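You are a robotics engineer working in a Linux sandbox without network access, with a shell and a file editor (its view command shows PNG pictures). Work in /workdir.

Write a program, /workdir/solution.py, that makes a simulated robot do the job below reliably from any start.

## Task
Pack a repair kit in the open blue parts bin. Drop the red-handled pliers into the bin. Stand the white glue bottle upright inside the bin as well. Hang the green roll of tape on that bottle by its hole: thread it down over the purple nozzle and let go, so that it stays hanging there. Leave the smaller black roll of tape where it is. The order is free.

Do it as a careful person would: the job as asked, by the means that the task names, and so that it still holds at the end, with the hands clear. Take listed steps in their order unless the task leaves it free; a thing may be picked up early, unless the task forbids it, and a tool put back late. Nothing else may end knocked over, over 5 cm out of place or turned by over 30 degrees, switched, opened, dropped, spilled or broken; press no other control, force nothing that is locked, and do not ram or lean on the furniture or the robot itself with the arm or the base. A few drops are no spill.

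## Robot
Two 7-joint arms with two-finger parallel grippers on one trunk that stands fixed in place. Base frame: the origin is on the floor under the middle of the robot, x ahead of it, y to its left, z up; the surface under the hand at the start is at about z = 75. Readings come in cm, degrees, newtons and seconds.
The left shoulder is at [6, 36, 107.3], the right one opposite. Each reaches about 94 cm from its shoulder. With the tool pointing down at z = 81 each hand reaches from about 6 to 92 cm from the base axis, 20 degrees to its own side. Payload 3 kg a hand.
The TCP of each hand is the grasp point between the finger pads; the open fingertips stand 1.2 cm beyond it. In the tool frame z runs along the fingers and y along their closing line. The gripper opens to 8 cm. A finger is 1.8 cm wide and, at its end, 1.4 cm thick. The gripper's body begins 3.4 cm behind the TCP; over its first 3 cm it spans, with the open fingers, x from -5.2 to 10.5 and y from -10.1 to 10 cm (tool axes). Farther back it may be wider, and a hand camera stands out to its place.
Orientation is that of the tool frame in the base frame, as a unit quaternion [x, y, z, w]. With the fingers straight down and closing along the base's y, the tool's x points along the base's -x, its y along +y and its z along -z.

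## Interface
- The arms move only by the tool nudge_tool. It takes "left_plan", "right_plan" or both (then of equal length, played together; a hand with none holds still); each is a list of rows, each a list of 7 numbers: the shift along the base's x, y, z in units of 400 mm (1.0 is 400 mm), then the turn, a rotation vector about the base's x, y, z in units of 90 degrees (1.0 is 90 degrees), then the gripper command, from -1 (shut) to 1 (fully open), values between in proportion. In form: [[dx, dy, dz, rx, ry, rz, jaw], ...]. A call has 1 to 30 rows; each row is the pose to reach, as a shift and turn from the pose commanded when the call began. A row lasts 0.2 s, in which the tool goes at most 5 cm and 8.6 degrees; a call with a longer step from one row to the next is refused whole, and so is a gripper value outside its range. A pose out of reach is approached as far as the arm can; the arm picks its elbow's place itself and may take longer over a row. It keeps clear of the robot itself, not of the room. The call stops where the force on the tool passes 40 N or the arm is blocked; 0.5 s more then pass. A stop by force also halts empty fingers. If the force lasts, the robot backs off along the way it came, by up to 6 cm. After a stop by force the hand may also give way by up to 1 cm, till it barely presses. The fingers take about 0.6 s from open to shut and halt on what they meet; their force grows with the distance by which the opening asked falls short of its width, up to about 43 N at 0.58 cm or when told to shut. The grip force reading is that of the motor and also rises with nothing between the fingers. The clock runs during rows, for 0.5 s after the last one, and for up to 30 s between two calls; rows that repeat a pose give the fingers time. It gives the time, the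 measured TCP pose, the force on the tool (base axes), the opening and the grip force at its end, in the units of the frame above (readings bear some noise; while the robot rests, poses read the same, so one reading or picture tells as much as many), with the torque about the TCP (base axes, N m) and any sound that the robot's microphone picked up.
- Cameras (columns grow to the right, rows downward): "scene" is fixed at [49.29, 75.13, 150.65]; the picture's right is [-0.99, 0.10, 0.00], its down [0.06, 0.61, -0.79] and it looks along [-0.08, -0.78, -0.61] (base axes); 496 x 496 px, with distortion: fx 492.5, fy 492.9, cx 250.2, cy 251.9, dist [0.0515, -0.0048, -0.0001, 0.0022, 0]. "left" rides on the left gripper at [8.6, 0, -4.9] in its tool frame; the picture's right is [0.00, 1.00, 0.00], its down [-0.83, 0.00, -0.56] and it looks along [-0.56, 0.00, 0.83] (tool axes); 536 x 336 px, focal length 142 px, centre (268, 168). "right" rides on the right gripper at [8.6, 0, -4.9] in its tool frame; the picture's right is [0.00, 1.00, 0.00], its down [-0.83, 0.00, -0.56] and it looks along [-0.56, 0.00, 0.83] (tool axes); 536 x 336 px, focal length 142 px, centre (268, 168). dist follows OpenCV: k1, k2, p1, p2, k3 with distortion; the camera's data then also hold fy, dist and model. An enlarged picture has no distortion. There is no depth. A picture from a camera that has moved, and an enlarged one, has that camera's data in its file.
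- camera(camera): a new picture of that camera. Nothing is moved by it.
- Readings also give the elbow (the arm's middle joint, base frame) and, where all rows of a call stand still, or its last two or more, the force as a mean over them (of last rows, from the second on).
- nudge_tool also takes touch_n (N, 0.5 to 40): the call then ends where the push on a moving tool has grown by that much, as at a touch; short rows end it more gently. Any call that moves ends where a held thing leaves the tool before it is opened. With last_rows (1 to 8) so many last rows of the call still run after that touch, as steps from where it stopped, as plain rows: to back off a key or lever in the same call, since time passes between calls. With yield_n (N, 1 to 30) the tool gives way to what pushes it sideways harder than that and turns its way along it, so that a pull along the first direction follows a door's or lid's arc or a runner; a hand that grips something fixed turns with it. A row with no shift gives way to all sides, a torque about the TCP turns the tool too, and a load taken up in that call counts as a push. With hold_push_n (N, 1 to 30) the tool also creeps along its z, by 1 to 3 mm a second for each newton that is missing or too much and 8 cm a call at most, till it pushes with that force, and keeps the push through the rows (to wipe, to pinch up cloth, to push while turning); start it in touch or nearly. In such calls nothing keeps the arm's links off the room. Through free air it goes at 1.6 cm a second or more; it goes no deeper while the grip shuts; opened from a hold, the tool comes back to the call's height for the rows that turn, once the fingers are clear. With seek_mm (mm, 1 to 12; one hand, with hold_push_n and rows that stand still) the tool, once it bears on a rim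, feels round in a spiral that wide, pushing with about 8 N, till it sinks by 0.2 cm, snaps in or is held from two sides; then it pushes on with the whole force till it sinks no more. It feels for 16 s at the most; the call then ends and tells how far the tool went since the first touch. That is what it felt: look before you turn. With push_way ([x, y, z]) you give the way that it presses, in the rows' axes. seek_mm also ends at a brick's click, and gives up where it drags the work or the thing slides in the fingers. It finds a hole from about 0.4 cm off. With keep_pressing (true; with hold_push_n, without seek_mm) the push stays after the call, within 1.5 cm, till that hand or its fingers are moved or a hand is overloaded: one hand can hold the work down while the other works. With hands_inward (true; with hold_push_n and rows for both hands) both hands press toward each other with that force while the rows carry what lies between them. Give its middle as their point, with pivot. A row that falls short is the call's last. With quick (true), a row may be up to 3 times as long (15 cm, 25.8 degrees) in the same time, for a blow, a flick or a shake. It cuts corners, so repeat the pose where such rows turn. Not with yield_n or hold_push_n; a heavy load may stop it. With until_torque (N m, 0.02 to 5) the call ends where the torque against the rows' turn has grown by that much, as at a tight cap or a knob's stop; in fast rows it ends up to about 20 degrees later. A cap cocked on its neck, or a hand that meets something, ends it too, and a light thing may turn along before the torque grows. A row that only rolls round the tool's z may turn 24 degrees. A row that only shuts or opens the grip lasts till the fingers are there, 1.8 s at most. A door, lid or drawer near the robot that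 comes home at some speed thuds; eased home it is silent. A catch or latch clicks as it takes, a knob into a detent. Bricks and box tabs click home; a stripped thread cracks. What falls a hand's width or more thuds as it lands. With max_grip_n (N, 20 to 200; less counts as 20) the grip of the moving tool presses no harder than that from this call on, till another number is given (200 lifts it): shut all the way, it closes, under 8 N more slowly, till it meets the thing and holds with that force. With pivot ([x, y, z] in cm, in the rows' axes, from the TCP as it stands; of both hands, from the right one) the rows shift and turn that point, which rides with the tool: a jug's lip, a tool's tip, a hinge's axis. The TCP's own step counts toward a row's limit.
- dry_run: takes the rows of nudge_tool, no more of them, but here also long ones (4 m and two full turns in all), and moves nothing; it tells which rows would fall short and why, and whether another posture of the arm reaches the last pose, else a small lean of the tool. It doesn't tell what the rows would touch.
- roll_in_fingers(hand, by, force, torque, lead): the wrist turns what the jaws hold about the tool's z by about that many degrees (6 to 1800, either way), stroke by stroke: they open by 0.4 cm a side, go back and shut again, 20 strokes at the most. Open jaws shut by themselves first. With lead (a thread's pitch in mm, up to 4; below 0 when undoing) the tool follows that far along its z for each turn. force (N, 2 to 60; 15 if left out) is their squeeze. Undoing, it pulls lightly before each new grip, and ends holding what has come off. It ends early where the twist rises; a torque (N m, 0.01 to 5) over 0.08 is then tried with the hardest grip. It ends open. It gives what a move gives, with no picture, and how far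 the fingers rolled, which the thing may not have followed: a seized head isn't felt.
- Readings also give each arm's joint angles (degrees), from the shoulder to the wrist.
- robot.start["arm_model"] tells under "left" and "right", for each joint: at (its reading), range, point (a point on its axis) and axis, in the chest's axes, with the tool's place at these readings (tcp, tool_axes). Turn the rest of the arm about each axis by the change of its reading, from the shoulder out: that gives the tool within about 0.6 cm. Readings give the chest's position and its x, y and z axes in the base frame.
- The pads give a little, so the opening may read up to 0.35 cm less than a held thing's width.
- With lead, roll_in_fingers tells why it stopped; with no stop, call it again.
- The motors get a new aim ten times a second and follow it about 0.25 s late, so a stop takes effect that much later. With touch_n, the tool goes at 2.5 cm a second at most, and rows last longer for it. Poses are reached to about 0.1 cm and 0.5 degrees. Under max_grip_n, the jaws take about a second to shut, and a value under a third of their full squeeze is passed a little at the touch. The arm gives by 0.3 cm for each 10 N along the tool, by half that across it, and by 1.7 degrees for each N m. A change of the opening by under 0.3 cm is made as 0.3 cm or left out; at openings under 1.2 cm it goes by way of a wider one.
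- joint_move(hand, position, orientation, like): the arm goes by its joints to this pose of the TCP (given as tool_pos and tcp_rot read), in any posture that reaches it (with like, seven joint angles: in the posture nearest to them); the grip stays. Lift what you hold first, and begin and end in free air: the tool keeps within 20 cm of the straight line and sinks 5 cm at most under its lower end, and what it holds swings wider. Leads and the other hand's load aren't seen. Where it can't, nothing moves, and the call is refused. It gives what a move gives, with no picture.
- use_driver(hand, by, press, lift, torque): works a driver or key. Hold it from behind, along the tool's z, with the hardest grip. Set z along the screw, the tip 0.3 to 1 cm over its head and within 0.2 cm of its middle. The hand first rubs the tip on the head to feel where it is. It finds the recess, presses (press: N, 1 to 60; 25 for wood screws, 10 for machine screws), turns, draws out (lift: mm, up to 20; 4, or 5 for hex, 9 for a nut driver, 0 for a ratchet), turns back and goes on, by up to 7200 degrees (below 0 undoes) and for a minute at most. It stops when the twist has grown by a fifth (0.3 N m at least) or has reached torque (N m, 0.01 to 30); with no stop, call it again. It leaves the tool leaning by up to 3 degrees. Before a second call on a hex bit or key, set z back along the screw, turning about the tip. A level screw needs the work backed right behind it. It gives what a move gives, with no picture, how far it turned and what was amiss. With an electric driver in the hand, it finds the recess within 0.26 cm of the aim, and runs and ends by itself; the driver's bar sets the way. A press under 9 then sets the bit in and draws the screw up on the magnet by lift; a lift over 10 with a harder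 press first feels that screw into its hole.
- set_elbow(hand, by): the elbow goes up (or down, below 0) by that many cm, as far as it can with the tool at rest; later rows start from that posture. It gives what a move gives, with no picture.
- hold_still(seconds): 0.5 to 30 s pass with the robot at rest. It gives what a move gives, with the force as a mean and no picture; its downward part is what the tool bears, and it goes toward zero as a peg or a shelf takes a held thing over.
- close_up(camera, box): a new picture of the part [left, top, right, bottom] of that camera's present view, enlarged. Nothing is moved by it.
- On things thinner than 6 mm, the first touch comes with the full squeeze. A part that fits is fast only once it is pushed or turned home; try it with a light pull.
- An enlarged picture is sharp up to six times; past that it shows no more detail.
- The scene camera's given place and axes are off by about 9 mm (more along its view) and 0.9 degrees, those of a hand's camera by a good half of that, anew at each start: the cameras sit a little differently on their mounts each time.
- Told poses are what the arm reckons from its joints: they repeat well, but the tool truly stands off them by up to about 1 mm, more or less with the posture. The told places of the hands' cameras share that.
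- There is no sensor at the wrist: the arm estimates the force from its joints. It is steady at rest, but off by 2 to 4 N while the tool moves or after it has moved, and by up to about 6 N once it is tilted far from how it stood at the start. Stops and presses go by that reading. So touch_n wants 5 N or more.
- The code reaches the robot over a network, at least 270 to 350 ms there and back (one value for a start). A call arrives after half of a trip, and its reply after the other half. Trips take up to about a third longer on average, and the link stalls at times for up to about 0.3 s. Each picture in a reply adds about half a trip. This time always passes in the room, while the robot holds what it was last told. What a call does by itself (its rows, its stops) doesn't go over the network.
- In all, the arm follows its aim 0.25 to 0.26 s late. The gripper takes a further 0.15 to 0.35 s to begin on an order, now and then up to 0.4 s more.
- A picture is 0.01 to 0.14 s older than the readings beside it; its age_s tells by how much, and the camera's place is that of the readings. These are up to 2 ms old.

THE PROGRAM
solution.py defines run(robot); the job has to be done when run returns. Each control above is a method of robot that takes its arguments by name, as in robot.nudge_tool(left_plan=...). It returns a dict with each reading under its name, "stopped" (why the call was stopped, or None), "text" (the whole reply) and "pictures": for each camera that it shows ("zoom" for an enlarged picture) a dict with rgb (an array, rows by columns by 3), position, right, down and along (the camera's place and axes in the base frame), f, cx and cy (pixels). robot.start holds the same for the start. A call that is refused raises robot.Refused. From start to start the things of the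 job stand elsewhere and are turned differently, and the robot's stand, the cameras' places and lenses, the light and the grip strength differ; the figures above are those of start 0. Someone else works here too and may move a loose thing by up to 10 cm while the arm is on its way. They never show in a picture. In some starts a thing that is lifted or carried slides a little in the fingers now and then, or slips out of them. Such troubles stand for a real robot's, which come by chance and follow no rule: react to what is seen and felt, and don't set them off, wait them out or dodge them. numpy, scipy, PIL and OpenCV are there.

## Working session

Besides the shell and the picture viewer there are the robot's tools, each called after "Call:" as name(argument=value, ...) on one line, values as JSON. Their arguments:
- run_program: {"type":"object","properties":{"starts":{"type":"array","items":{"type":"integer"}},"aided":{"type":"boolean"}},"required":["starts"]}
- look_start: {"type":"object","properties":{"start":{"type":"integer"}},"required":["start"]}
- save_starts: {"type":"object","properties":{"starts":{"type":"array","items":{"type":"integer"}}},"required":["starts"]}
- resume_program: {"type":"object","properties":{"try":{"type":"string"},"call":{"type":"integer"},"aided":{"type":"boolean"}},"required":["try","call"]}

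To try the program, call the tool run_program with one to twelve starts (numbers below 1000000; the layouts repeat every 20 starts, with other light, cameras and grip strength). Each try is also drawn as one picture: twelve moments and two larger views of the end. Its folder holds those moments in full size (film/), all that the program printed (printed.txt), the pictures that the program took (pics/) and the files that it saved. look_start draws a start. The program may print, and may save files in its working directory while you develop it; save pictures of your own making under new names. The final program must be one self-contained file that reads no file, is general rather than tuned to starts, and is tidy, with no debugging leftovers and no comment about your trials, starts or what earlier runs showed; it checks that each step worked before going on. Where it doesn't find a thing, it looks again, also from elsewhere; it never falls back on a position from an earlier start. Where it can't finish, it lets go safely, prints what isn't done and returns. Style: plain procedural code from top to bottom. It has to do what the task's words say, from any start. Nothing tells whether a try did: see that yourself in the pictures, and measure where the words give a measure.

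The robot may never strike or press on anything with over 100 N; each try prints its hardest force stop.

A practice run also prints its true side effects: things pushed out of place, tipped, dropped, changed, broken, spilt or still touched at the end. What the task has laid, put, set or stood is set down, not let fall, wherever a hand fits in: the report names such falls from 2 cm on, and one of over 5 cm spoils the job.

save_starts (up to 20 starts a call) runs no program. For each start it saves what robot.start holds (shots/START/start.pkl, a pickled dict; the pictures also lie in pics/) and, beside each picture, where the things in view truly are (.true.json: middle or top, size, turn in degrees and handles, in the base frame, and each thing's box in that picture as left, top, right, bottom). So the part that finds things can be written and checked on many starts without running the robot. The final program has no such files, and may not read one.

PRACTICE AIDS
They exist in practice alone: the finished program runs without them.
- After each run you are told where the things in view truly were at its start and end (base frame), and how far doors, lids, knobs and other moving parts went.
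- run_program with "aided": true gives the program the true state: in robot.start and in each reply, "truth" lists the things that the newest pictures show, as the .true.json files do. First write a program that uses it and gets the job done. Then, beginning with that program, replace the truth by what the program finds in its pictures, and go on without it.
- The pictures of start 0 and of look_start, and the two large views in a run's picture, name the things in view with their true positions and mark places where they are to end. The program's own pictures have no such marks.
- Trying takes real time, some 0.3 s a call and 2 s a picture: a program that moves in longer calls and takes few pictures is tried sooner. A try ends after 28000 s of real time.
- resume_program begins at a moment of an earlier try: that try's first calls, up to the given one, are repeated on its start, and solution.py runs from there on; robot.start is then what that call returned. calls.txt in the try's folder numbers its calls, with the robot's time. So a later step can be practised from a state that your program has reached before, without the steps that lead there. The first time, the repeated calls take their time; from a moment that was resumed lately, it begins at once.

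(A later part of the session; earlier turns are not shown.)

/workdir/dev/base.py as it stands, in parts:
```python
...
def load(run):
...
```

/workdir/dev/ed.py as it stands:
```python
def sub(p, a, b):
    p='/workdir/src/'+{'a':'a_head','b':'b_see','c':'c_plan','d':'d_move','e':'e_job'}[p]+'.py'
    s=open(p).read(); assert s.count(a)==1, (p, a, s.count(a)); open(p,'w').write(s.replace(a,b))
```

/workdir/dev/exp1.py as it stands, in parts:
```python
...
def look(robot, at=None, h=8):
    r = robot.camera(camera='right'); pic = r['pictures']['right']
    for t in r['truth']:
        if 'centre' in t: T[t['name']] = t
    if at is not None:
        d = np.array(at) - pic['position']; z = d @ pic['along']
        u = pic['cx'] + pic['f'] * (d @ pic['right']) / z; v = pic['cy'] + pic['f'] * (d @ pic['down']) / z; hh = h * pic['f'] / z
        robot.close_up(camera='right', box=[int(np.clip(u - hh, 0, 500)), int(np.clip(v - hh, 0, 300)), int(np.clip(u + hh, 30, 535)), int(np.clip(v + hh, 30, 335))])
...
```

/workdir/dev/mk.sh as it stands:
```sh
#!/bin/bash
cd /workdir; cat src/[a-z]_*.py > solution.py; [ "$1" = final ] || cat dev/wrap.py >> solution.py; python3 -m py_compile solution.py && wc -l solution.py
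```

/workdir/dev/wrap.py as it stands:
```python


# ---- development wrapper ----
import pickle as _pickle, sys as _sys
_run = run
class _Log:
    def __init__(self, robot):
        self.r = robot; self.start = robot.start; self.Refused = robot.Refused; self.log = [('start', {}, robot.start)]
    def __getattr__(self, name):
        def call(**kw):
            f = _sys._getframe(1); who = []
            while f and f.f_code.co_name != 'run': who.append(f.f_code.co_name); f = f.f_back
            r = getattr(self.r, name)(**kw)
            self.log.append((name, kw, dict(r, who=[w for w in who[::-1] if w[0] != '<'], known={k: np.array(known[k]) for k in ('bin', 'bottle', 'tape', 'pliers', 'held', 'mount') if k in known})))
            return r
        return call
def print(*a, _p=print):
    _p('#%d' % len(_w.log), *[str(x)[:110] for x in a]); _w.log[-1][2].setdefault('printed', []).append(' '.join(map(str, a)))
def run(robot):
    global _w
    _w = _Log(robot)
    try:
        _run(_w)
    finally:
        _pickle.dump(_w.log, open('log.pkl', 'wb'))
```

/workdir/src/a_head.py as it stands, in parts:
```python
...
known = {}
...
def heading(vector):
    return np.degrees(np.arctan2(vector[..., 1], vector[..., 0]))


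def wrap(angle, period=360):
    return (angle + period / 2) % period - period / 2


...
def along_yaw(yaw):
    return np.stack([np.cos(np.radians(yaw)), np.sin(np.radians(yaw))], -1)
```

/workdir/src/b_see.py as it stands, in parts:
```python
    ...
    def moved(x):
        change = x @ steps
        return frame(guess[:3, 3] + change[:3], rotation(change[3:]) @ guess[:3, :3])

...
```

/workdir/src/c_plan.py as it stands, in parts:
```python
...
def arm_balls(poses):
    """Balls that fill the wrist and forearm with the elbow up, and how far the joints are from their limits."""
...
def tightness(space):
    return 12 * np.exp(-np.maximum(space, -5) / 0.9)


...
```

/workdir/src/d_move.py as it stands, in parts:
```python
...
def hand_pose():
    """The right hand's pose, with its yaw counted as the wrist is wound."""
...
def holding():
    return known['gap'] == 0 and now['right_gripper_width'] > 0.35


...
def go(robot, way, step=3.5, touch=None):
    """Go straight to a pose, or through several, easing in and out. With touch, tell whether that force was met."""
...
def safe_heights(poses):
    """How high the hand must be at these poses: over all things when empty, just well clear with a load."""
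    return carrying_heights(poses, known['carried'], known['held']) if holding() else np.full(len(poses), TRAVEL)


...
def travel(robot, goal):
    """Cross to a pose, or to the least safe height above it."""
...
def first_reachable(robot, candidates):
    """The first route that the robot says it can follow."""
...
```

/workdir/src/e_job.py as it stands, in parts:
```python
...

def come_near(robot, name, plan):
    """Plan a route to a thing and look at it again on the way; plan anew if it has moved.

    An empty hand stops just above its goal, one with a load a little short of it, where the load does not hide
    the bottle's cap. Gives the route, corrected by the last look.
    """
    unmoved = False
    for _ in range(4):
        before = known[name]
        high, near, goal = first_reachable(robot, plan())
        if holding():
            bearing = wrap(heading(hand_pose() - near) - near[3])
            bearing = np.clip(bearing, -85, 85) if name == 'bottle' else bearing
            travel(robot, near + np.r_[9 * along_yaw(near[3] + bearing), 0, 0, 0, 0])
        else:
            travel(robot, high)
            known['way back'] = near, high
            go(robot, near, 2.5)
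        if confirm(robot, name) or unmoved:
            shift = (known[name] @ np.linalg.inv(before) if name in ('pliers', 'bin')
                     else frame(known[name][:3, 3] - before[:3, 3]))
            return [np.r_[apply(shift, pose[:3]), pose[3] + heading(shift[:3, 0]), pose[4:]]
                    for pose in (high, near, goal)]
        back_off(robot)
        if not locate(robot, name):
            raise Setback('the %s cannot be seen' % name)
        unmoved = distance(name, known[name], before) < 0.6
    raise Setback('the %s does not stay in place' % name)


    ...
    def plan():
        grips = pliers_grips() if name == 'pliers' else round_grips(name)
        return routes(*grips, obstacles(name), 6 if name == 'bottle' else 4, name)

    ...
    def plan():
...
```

View /workdir/runs/016_start48/film.png

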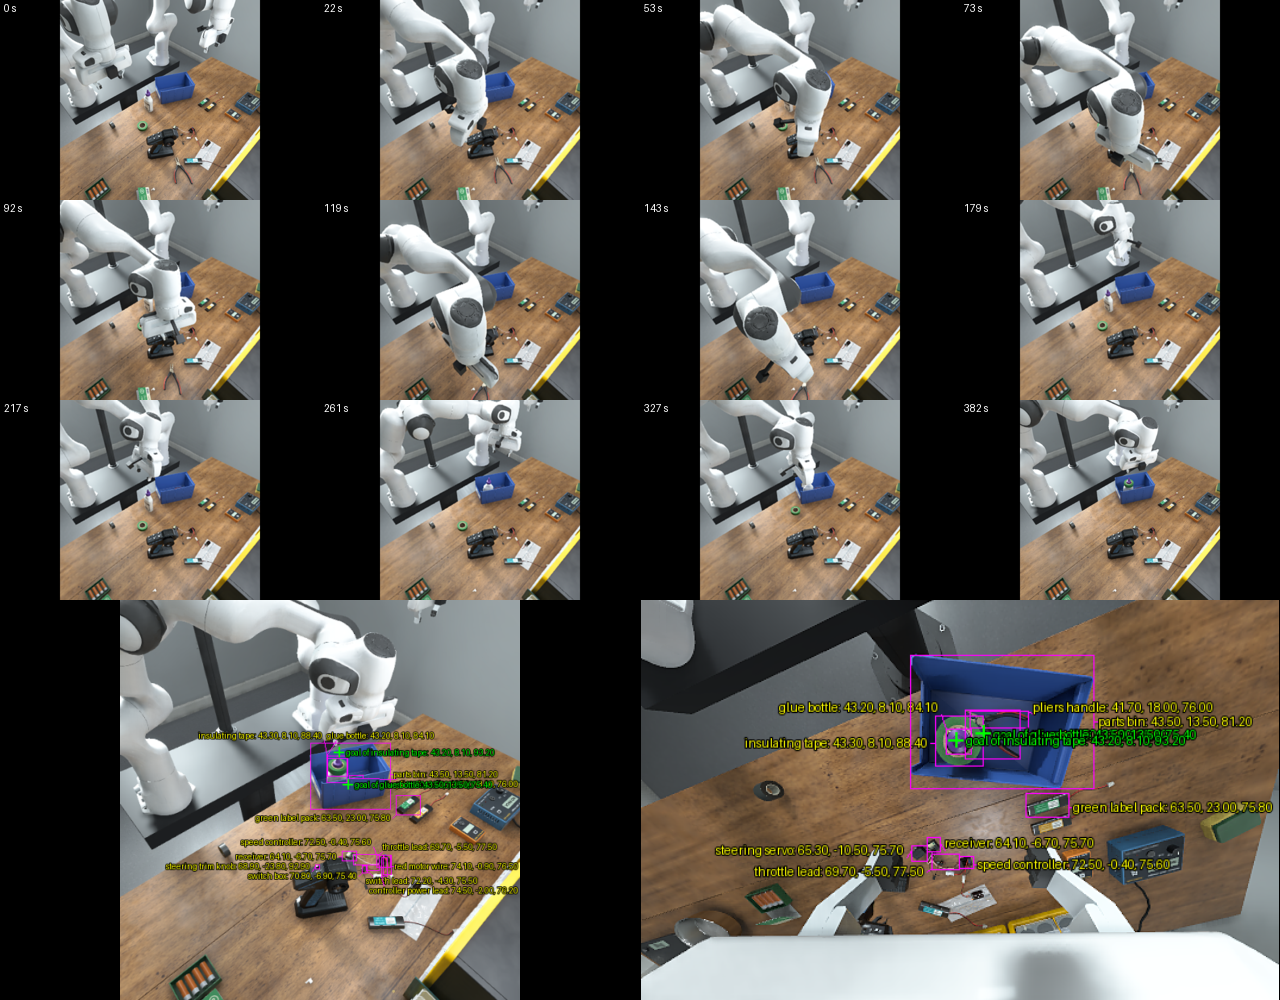

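```bash
cd /workdir; python3 dev/sh.py 016_start48 24 85 2>&1 | cut -c1-230; cat dev/pics.py; python3 - <<'E'
import pickle,numpy as np
L=pickle.load(open('/workdir/runs/016_start48/log.pkl','rb'))
last=None
for i,(n,kw,r) in enumerate(L):
    for t in r.get('truth') or []:
        if 'header' in t['name']:
            c=(t.get('centre'),t.get('yaw'),t.get('tilt'))
            if c!=last: print(i,t['name'],c,t.get('size'))
            last=c
E
```

```text
26 dry pick_u/come_n/first_  pliers=[80.82, -21.08, 75.6]t0
27 nud pick_u/come_n/travel  t53 [ 76.2 -28.5 104.9] [45  7  0] w2.61 Fz-2
28 nud pick_u/come_n/travel  t57 [ 82.6 -33.9 104.9] [-73   0   0] w2.61 Fz-1
29 nud pick_u/come_n/go  t60 [ 82.8 -27.2  80.3] [-72  35   8] w2.61 Fz0
31 nud pick_u/go  t62 [ 82.6 -27.   80.1] [-75  35   8] w2.61 Fz-1 pliers=[80.88, -20.87, 75.6]t0
32 nud pick_u/go  t65 [ 82.5 -24.8  76.9] [-75  35   8] w2.61 Fz0
33 nud pick_u/set_ja  t67 [ 82.5 -24.7  77. ] [-75  35   8] w0.90 Fz2
34 nud pick_u/back_o/go  t69 [ 82.7 -29.5  88.5] [-73  23   5] w0.00 Fz-3 held=[2.63, -1.06, 3.39] STOP ng left the tool; the commanded pose is now the measured one
35 nud pick_u/back_o/go  t71 [ 82.7 -29.5  88.5] [-73  23   5] w0.00 Fz-3 PRINT ['Setback: the pliers slipped in the fingers']
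36 nud free_h/back_o/go  t73 [ 82.6 -33.8 105. ] [-73   0   0] w0.00 Fz-2
37 nud inspec/locate/look_c  t78 [ 41.7  14.4 104.9] [-23  15   0] w7.96 Fz-3
38 cam inspec/locate/look_c  T:pliers[ 84.8 -27.4  75.6] y-104 t0
39 nud inspec/locate/look_c  t80 [ 49.9  10.8 105. ] [-23  15   0] w7.96 Fz-1
41 clo inspec/pliers/close_  bin=[43.45, 13.55, 75.0]t0
42 nud pick_u/locate/look_c  t86 [ 68.2  -6.  105.1] [77 15  0] w2.61 Fz1
43 nud pick_u/locate/look_c  t89 [ 86.3 -23.  105. ] [177  15   0] w2.61 Fz-0
46 nud pick_u/locate/look_c  t92 [ 77.9 -26.  104.9] [157  15   0] w2.61 Fz0
49 dry pick_u/come_n/first_  pliers=[81.01, -25.96, 75.6]t0
50 nud pick_u/come_n/travel  t99 [ 80.  -32.7 105. ] [32  7  0] w2.61 Fz-1
51 nud pick_u/come_n/travel  t103 [ 82.  -38.9 105. ] [-86   0   0] w2.61 Fz-1
52 nud pick_u/come_n/go  t106 [ 82.  -31.9  80.1] [-86  28   0] w2.61 Fz-1
54 nud pick_u/go  t108 [ 82.1 -31.9  80. ] [-87  28   0] w2.61 Fz-2 pliers=[81.05, -25.96, 75.6]t0
55 nud pick_u/go  t111 [ 82.  -30.   76.6] [-86  28   0] w2.61 Fz-2
56 nud pick_u/set_ja  t113 [ 82.  -30.   76.6] [-87  28   0] w0.90 Fz-1
57 nud pick_u/back_o/go  t115 [ 82.1 -34.2  88.3] [-86  19   0] w0.00 Fz-2 held=[3.13, -0.73, 2.82] STOP ng left the tool; the commanded pose is now the measured one heard: thud
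58 nud pick_u/back_o/go  t117 [ 82.1 -34.2  88.3] [-86  19   0] w0.00 Fz-1 PRINT ['Setback: the pliers slipped in the fingers']
59 nud free_h/back_o/go  t120 [ 81.9 -39.  105. ] [-86   0   0] w0.00 Fz-0
60 nud inspec/locate/look_c  t124 [ 41.6  14.2 105. ] [-16  15   0] w8.00 Fz-2
61 cam inspec/locate/look_c  T:pliers[ 83.9 -36.9  75.6] y0 t180
62 nud inspec/locate/look_c  t127 [ 50.2  11.7 105. ] [-16  15   0] w8.00 Fz-1
64 clo inspec/pliers/close_  bin=[43.43, 13.55, 75.0]t0
65 nud pick_u/locate/look_c  t132 [ 68.8  -9.7 105. ] [78 15  0] w2.57 Fz-1
66 nud pick_u/locate/look_c  t135 [ 86.  -29.1 105. ] [164  15   0] w2.57 Fz-0
69 nud pick_u/locate/look_c  t138 [ 79.1 -33.5 105. ] [154  15   0] w2.57 Fz0
72 dry pick_u/come_n/first_  pliers=[83.63, -32.82, 75.6]t180
73 nud pick_u/come_n/travel  t143 [ 79.8 -37.4 105. ] [ 91 -14   0] w2.57 Fz-1
74 nud pick_u/come_n/go  t147 [ 83.7 -38.2  80.3] [ 91 -14   0] w2.57 Fz-2
76 nud pick_u/go  t149 [ 83.8 -39.2  80.3] [ 94 -14   0] w2.57 Fz-2 pliers=[83.41, -33.71, 75.6]t180
77 nud pick_u/go  t151 [ 83.7 -38.2  76.8] [ 94 -14   0] w2.57 Fz2
78 nud pick_u/set_ja  t153 [ 83.7 -38.2  76.8] [ 94 -14   0] w0.86 Fz3
79 nud pick_u/back_o/go  t155 [ 83.4 -38.2  81.6] [ 91 -14   0] w0.86 Fz-1 held=[-4.11, 0.02, 2.27]
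80 dry delive/drop_p/come_n  T:pliers[ 83.7 -36.9  80.4] y-3 t179
81 nud delive/drop_p/come_n  t160 [ 68.7 -17.4  99. ] [142  -8   0] w0.86 Fz0
82 nud delive/drop_p/come_n  t164 [50.6  8.4 95.6] [-156    0    0] w0.86 Fz-2
83 cam delive/drop_p/come_n  T:pliers[49.6  8.2 94.1] y110 t166
84 nud delive/drop_p/come_o  t166 [45.3 15.6 92. ] [-156    0    0] w0.86 Fz-0
85 nud delive/drop_p/go  t170 [45.4 15.6 86.6] [-156    0    0] w0.86 Fz-1
import sys; sys.path.insert(0,'/workdir/dev')
from u import *
import glob
run=glob.glob(f'/workdir/runs/{sys.argv[1]}')[0]; a,b=int(sys.argv[2]),int(sys.argv[3])
L=pickle.load(open(run+'/log.pkl','rb')); ims=[]
for i,(n,kw,r) in enumerate(L):
    if a<=i<=b:
        for c,p in (r.get('pictures') or {}).items():
            im=cv2.resize(np.ascontiguousarray(p['rgb'][:,:,::-1]),(536,336)); cv2.putText(im,f'{i}',(5,25),0,.9,(0,255,255),2); ims.append(im)
n=int(sys.argv[4]) if len(sys.argv)>4 else 4
cv2.imwrite('/tmp/a.png',tile(ims,n,(1500//n,940//n) if n>2 else None))
29 green header card ([81.6, -43.8, 75.0], -90.0, 0) [9.3, 10.6, 0.1]
```

```bash
cd /workdir; python3 dev/sh.py 016_start54 62 104 2>&1 | cut -c1-230
```

```text
62 dry delive/stand_/come_n  T:bottle[56.7  1.4 89.7] y19 t0
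63 nud delive/stand_/come_n  t120 [ 53.7  13.  106. ] [91  0  0] w2.89 Fz-2
64 cam delive/stand_/come_n  T:bottle[ 53.8  13.  100.3] y49 t1
66 nud delive/stand_/come_o  t123 [ 51.7  21.7 101. ] [91  0  0] w2.89 Fz-3
67 nud delive/stand_/lower_  t128 [51.7 21.7 91. ] [91  0  0] w2.89 Fz-3
68 nud delive/stand_/lower_  t130 [51.6 21.7 89.9] [91  0  0] w2.89 Fz-2 STOP ose now lies on the row's line, as far along as the tool got
69 clo delive/stand_/measur  T:bottle[51.7 21.7 84.2] y49 t0
70 nud delive/stand_/releas  t133 [51.7 21.7 89.9] [91  0  0] w7.96 Fz0 bottle=[51.64, 21.66, 89.28]t0
71 nud delive/stand_/releas  t135 [ 51.5  21.7 105. ] [91  0  0] w7.96 Fz0
72 nud inspec/locate/look_c  t137 [ 46.1  18.9 104.9] [91 15  0] w7.96 Fz-1 bottle=[51.64, 21.66, 89.3]t0
74 nud inspec/locate/look_c  t140 [ 41.3  26.3 105.1] [131  15   0] w7.96 Fz0
76 clo inspec/pliers/close_  bin=[46.02, 20.93, 75.0]t0
77 nud inspec/locate/look_c  t143 [ 52.9  20.1 105. ] [131  15   0] w7.96 Fz0
80 nud inspec/locate/look_c  t146 [ 45.5  25.2 104.9] [151  15   0] w7.96 Fz0
83 nud pick_u/locate/look_c  t151 [ 56.  -16.4 105.1] [151  15   0] w7.96 Fz-0 bottle=[51.67, 21.63, 89.3]t0
86 nud pick_u/locate/look_c  t153 [ 48.1 -12.  105. ] [151  15   0] w7.96 Fz-1
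89 dry pick_u/come_n/first_  tape=[54.24, -15.41, 75.95]t0
90 nud pick_u/come_n/travel  t160 [ 54.3 -15.4 105. ] [32  6  0] w7.96 Fz1
91 nud pick_u/come_n/go  t163 [ 54.6 -15.2  80.6] [32  6  0] w7.96 Fz1
93 nud pick_u/go  t165 [ 54.6 -15.2  80.5] [32  6  0] w7.96 Fz1 tape=[54.25, -15.37, 75.95]t0
94 nud pick_u/go  t167 [ 54.2 -15.4  76.5] [32  6  0] w7.96 Fz1
95 nud pick_u/set_ja  t169 [ 54.2 -15.4  76.5] [32  6  0] w6.03 Fz1
96 nud pick_u/back_o/go  t171 [ 54.6 -15.2  82.2] [32  6  0] w6.03 Fz-0 held=[-0.11, -0.04, 0.52]
97 dry delive/hang_t/come_n  T:tape[ 54.6 -15.2  81.7] y-39 t0
98 nud delive/hang_t/come_n  t176 [ 60.   17.9 104.6] [70  6  0] w6.03 Fz0 PRINT ['Setback: the arm fell short of its aim']
99 dry delive/hang_t/come_n  T:tape[ 60.1  17.9 104.1] y-1 t0
100 nud delive/hang_t/come_n  t178 [ 60.   17.9 105. ] [70  6  0] w6.03 Fz-1 PRINT ['Setback: the arm fell short of its aim']
101 dry free_h/put_as/first_  T:tape[ 60.   17.9 104.5] y-1 t0
102 nud free_h/put_as/come_o  t182 [51.9 -0.1 85.4] [52  6 -1] w6.03 Fz2
103 nud free_h/put_as/lower_  t186 [52.   0.  77.5] [51  6 -1] w6.03 Fz-0
104 nud free_h/put_as/lower_  t188 [52.   0.  76.5] [51  6  0] w6.03 Fz1 STOP ose now lies on the row's line, as far along as the tool got
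```

```bash
cd /workdir; python3 dev/pics.py 016_start48 60 90 3; python3 - <<'E'
import pickle,numpy as np
L=pickle.load(open('/workdir/runs/016_start48/log.pkl','rb'))
last={}
for i,(n,kw,r) in enumerate(L):
    for t in r.get('truth') or []:
        if 'card' in t['name']:
            c=(t.get('centre'),t.get('yaw'),t.get('tilt'))
            if c!=last.get(t['name']): print(i,t['name'],c,t.get('size'))
            last[t['name']]=c
E
```

```text
29 card flap ([81.9, -43.3, 76.8], None, None) None
29 green header card ([81.6, -43.8, 75.0], -90.0, 0) [9.3, 10.6, 0.1]
```

View /tmp/a.png

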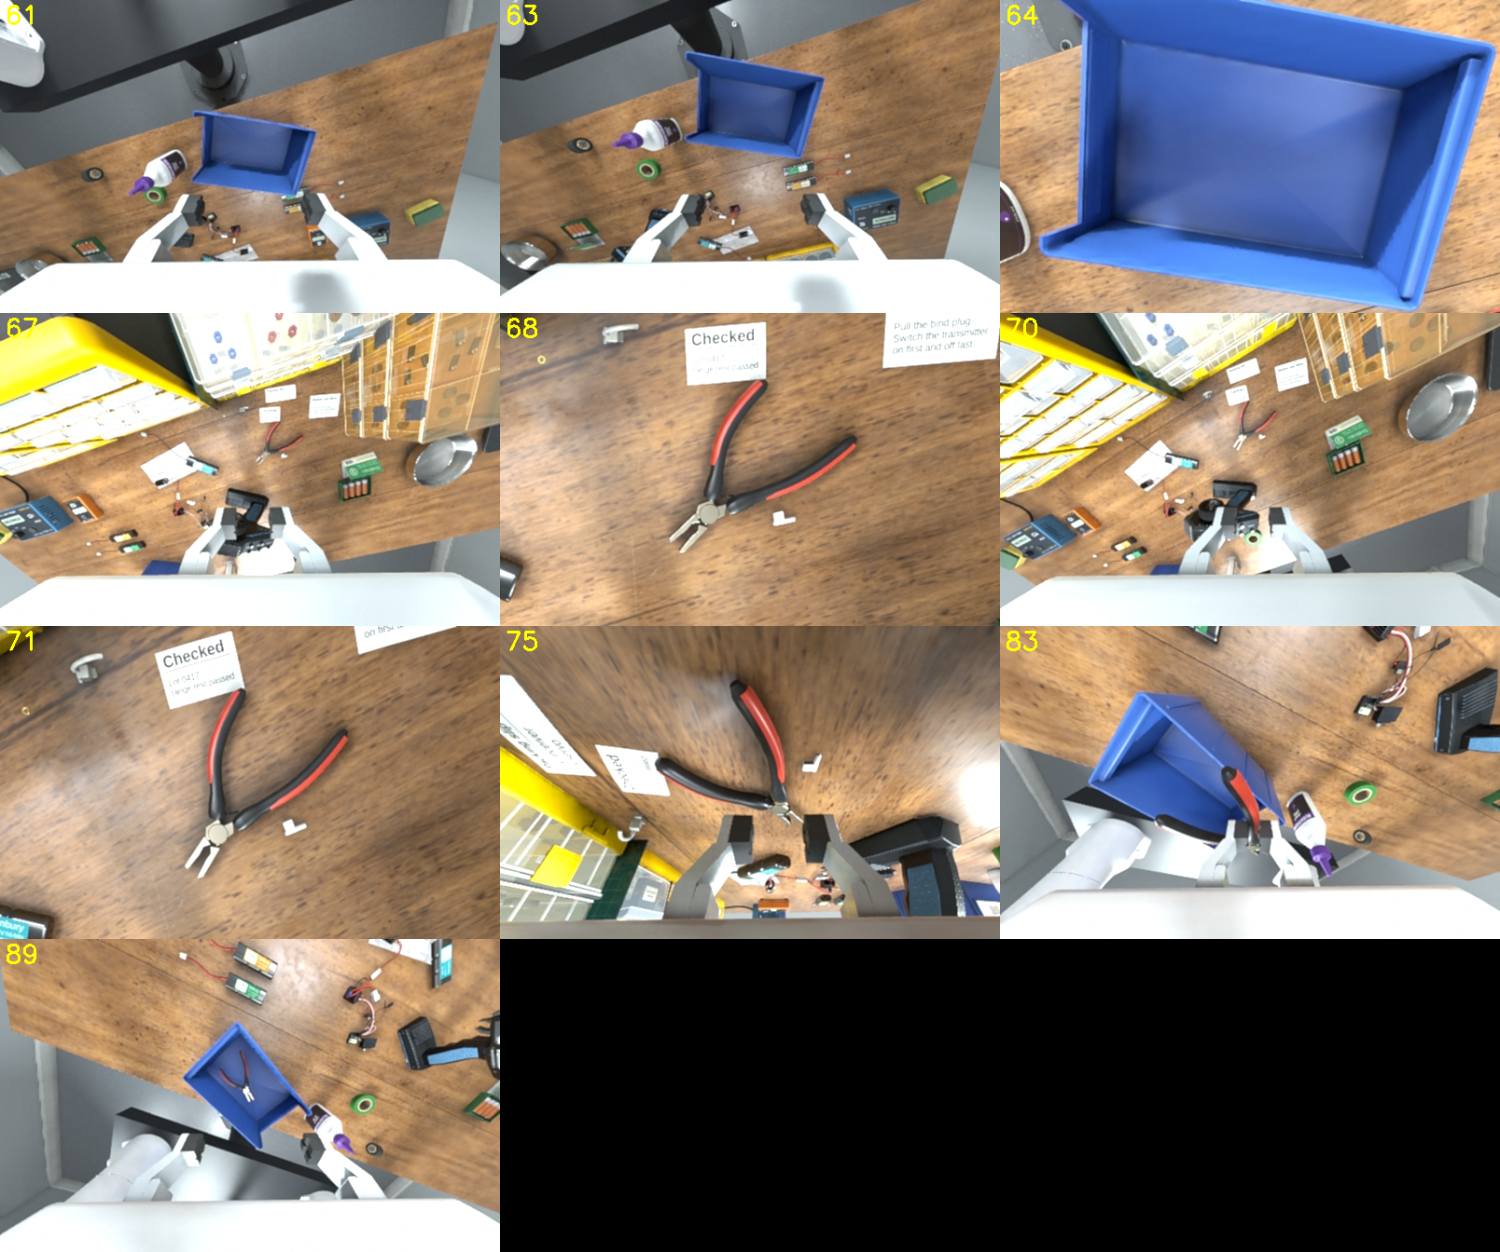

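```bash
cd /workdir; python3 dev/sh.py 016_start52 26 74 2>&1 | cut -c1-200; python3 dev/pics.py 016_start52 33 47 3
```

```text
26 nud pick_u/come_n/travel  t49 [ 82.2 -34.9 105. ] [-68   0   0] w2.57 Fz2
27 nud pick_u/come_n/go  t52 [ 79.  -32.5  80. ] [-68  28   0] w2.57 Fz-1
29 nud pick_u/go  t54 [ 78.9 -32.5  80.1] [-68  28   0] w2.57 Fz-2 pliers=[75.8, -26.05, 75.6]t0
30 nud pick_u/go  t57 [ 78.2 -30.8  76.7] [-69  28   0] w2.57 Fz1
31 nud pick_u/set_ja  t59 [ 78.2 -30.8  76.6] [-69  28   0] w0.96 Fz-1
32 nud pick_u/back_o/go  t61 [ 80.  -33.3  88.5] [-68  19   0] w0.96 Fz-2 held=[4.19, -0.48, 3.38]
33 dry delive/drop_p/come_n  T:pliers[ 79.8 -33.7  87.5] y-152 t9
34 nud delive/drop_p/come_n  t66 [ 64.1 -15.1  95.8] [-31  10   0] w0.96 Fz-1
35 nud delive/drop_p/come_n  t69 [44.9  6.8 96.1] [12  0  0] w0.96 Fz-1
36 cam delive/drop_p/come_n  T:pliers[45.6  6.6 95.3] y-72 t28
37 nud delive/drop_p/come_o  t72 [39.  13.6 93. ] [12  0  0] w0.96 Fz-1
38 nud delive/drop_p/go  t76 [39.  13.5 86.6] [12  0  0] w0.96 Fz2
39 nud delive/drop_p/releas  t77 [39.  13.5 86.6] [12  0  0] w2.57 Fz1 pliers=[35.0, 12.18, 83.24]t28
40 nud delive/drop_p/releas  t80 [ 39.   13.6 105. ] [12  0  0] w2.57 Fz0
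41 nud inspec/locate/look_c  t82 [ 35.3  12.4 105. ] [12 15  0] w7.96 Fz-1
42 cam inspec/locate/look_c  T:pliers[38.3 14.2 78. ] y-84 t30 T:bin[37.5 12.5 81.2] y160 t0
43 nud inspec/locate/look_c  t84 [ 44.5  12.8 105. ] [ 2 15  0] w7.96 Fz-0
45 clo inspec/pliers/close_  bin=[37.47, 12.6, 75.0]t0
46 nud pick_u/locate/look_c  t88 [ 49.4 -10.2 105. ] [ 2 15  0] w7.96 Fz-0
49 nud pick_u/locate/look_c  t91 [ 58.5  -9.9 105. ] [ 2 15  0] w7.96 Fz0
52 dry pick_u/come_n/first_  bottle=[51.39, -10.17, 88.9]t0
53 nud pick_u/come_n/travel  t96 [ 51.3 -10.1 105.1] [45  0  0] w7.96 Fz1
54 nud pick_u/come_n/go  t98 [ 51.4 -10.2  95.5] [45  0  0] w7.96 Fz1
56 nud pick_u/go  t100 [ 51.4 -10.2  95.5] [45  0  0] w7.96 Fz0 bottle=[51.4, -10.17, 88.9]t0
57 nud pick_u/go  t104 [ 51.5 -10.2  89.5] [45  0  0] w7.96 Fz0
58 nud pick_u/set_ja  t106 [ 51.5 -10.2  89.5] [45  0  0] w2.89 Fz1
59 nud pick_u/back_o/go  t108 [ 51.4 -10.2  95.5] [45  0  0] w2.89 Fz-3 bottle=[51.4, -10.17, 88.9]t0 held=[0.06, 0.04, 0.6]
60 dry delive/stand_/come_n  T:bottle[ 51.3 -10.2  89.7] y-87 t0
61 nud delive/stand_/come_n  t113 [ 42.3  10.9 105.1] [125   0   0] w2.89 Fz-3
62 cam delive/stand_/come_n  T:bottle[42.3 10.8 99.3] y-7 t0
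64 nud delive/stand_/come_o  t116 [38.8 19.1 98.8] [125   0   0] w2.89 Fz-2
65 nud delive/stand_/lower_  t120 [38.8 19.1 90.9] [125   0   0] w2.89 Fz-3
66 nud delive/stand_/lower_  t123 [38.9 19.1 89.9] [125   0   0] w2.89 Fz-4 STOP ose now lies on the row's line, as far along as the tool got
67 clo delive/stand_/measur  T:bottle[38.9 19.  84.2] y-7 t0
68 nud delive/stand_/releas  t125 [38.8 19.1 89.9] [125   0   0] w8.01 Fz0 bottle=[38.89, 18.98, 89.31]t0
69 nud delive/stand_/releas  t128 [ 38.8  19.1 105.1] [125   0   0] w8.01 Fz-1
70 nud inspec/locate/look_c  t130 [ 38.5  10.9 104.9] [125  15   0] w8.01 Fz1 bottle=[38.89, 18.98, 89.3]t0
72 nud inspec/locate/look_c  t132 [ 33.5  18.5 105. ] [125  15   0] w8.01 Fz1
74 clo inspec/pliers/close_  bin=[37.48, 12.57, 75.0]t0
```

View /tmp/a.png

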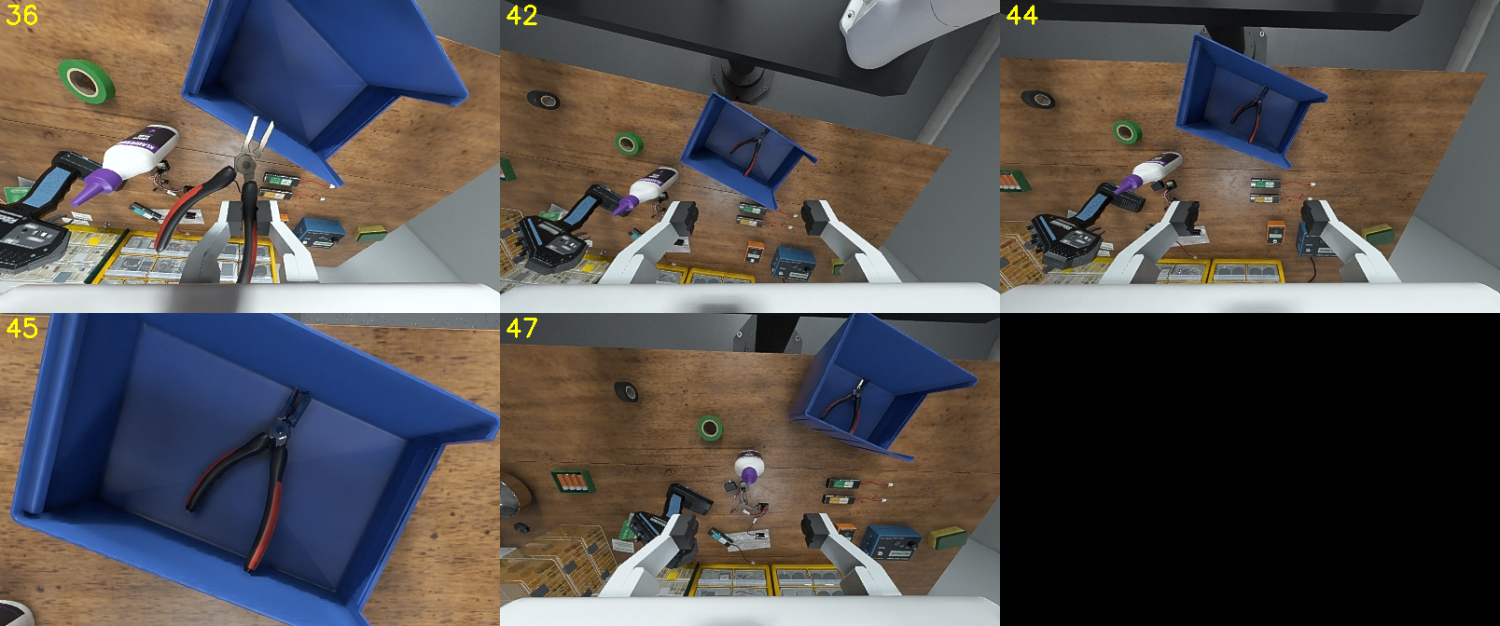

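```bash
cd /workdir; python3 - <<'E'
exec(open('dev/ed.py').read())
sub('e','''def come_near(robot, name, plan):
    """Plan a route to a thing and look at it again on the way; plan anew if it has moved.

    An empty hand stops just above its goal, one with a load a little short of it, where the load does not hide
    the bottle's cap. Gives the route, corrected by the last look.
    """
    unmoved = False
    for _ in range(4):
        before = known[name]
        high, near, goal = first_reachable(robot, plan())
        if holding():
            bearing = wrap(heading(hand_pose() - near) - near[3])
            bearing = np.clip(bearing, -85, 85) if name == 'bottle' else bearing
            travel(robot, near + np.r_[9 * along_yaw(near[3] + bearing), 0, 0, 0, 0])
        else:
            travel(robot, high)
            known['way back'] = near, high
            go(robot, near, 2.5)
''','''def stand_off(name, near):
    """A pose within reach and a little short of the one given, where the load does not hide the bottle's cap."""
    bearings = near[3] + (np.arange(-85, 86, 5) if name == 'bottle' else np.arange(-180, 180, 5))
    poses = near + np.pad(9 * along_yaw(bearings), ((0, 0), (0, 4)))
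    poses[:, 2] = np.maximum(poses[:, 2], safe_heights(poses))
    detour = abs(wrap(bearings - heading(hand_pose() - near)))
    return poses[np.argmin(3 * tightness(arm_balls(poses)[2]) + detour / 90)]


def come_near(robot, name, plan):
    """Plan a route to a thing and look at it again on the way; plan anew if it has moved.

    An empty hand stops just above its goal, one with a load a little short of it. Gives the route, corrected by
    the last look.
    """
    unmoved = False
    for _ in range(4):
        before = known[name]
        high, near, goal = first_reachable(robot, plan())
        known['failed'].append(goal)
        if holding():
            travel(robot, stand_off(name, near))
        else:
            travel(robot, high)
            known['way back'] = near, high
            go(robot, near, 2.5)
        known['failed'].pop()
''')
E
dev/mk.sh; python3 - <<'E'
exec(open('/workdir/dev/base.py').read())
import pickle
for p in ([60,17.9,104.6,70,6,0],[60.6,20,104.6,70,6,0],[51.7,21.7,96,70,6,0],[51.7,21.7,105,70,6,0],[43.5,25.5,96,70,6,0],[43.5,25.5,105,70,6,0],[58,18,96,70,6,0]):
    print(p,arm_balls(np.array([p],float))[2])
L=pickle.load(open('/workdir/runs/016_start54/log.pkl','rb'))
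print(L[98][2]['text'][:900]); print(np.array(L[98][1]['right_plan'])[-1]*40+np.r_[L[96][2]['right_tool_pos'],0,0,0,0])
E
```

```text
1165 solution.py
[60, 17.9, 104.6, 70, 6, 0] [-0.76]
[60.6, 20, 104.6, 70, 6, 0] [-4.49]
[51.7, 21.7, 96, 70, 6, 0] [7.85]
[51.7, 21.7, 105, 70, 6, 0] [4.01]
[43.5, 25.5, 96, 70, 6, 0] [10.82]
[43.5, 25.5, 105, 70, 6, 0] [6.88]
[58, 18, 96, 70, 6, 0] [5.32]
time_s: 176.2
left_tool_pos: [29.96, 62.03, 117.98]
left_tcp_rot: [0.0, 1.0, 0.0, 0.0]
left_force: [0.3, 0.8, 0.4]
left_wrist_torque: [0.01, 0.0, -0.08]
left_gripper_width: 7.99
left_gripper_force: 0.1
left_joint angles: [-8.4, -44.1, -28.5, 136.9, -19.5, 83.8, -27.6]
left_elbow: [-11.2, 37.51, 134.99]
right_tool_pos: [59.98, 17.87, 104.62]
right_tcp_rot: [-0.57, 0.82, -0.03, -0.042]
right_force: [-0.9, 1.2, 0.2]
right_wrist_torque: [-0.16, -0.33, 0.13]
right_gripper_width: 6.03
right_gripper_force: 33.1
right_joint angles: [45.1, 60.0, 2.1, 27.2, -4.4, 98.2, -23.8]
right_elbow: [28.0, -13.5, 115.91]
right hand out of reach, approached as far as the arm can: row 16 (row 16: the arm is stretched; short by 0.8 cm and 1.0 degrees)
right joints allow a turn about the tool's z of: [140.0, -190.0]
chest position: [0.01, -0.01, 107.31]
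chest axes: [[1.0, 0.0, 0.0], [0.0, 1.0, 0.0], [0.0, 0.0, 1
[ 60.38  19.52 105.    -0.11  -0.21  17.78 -40.  ]
```

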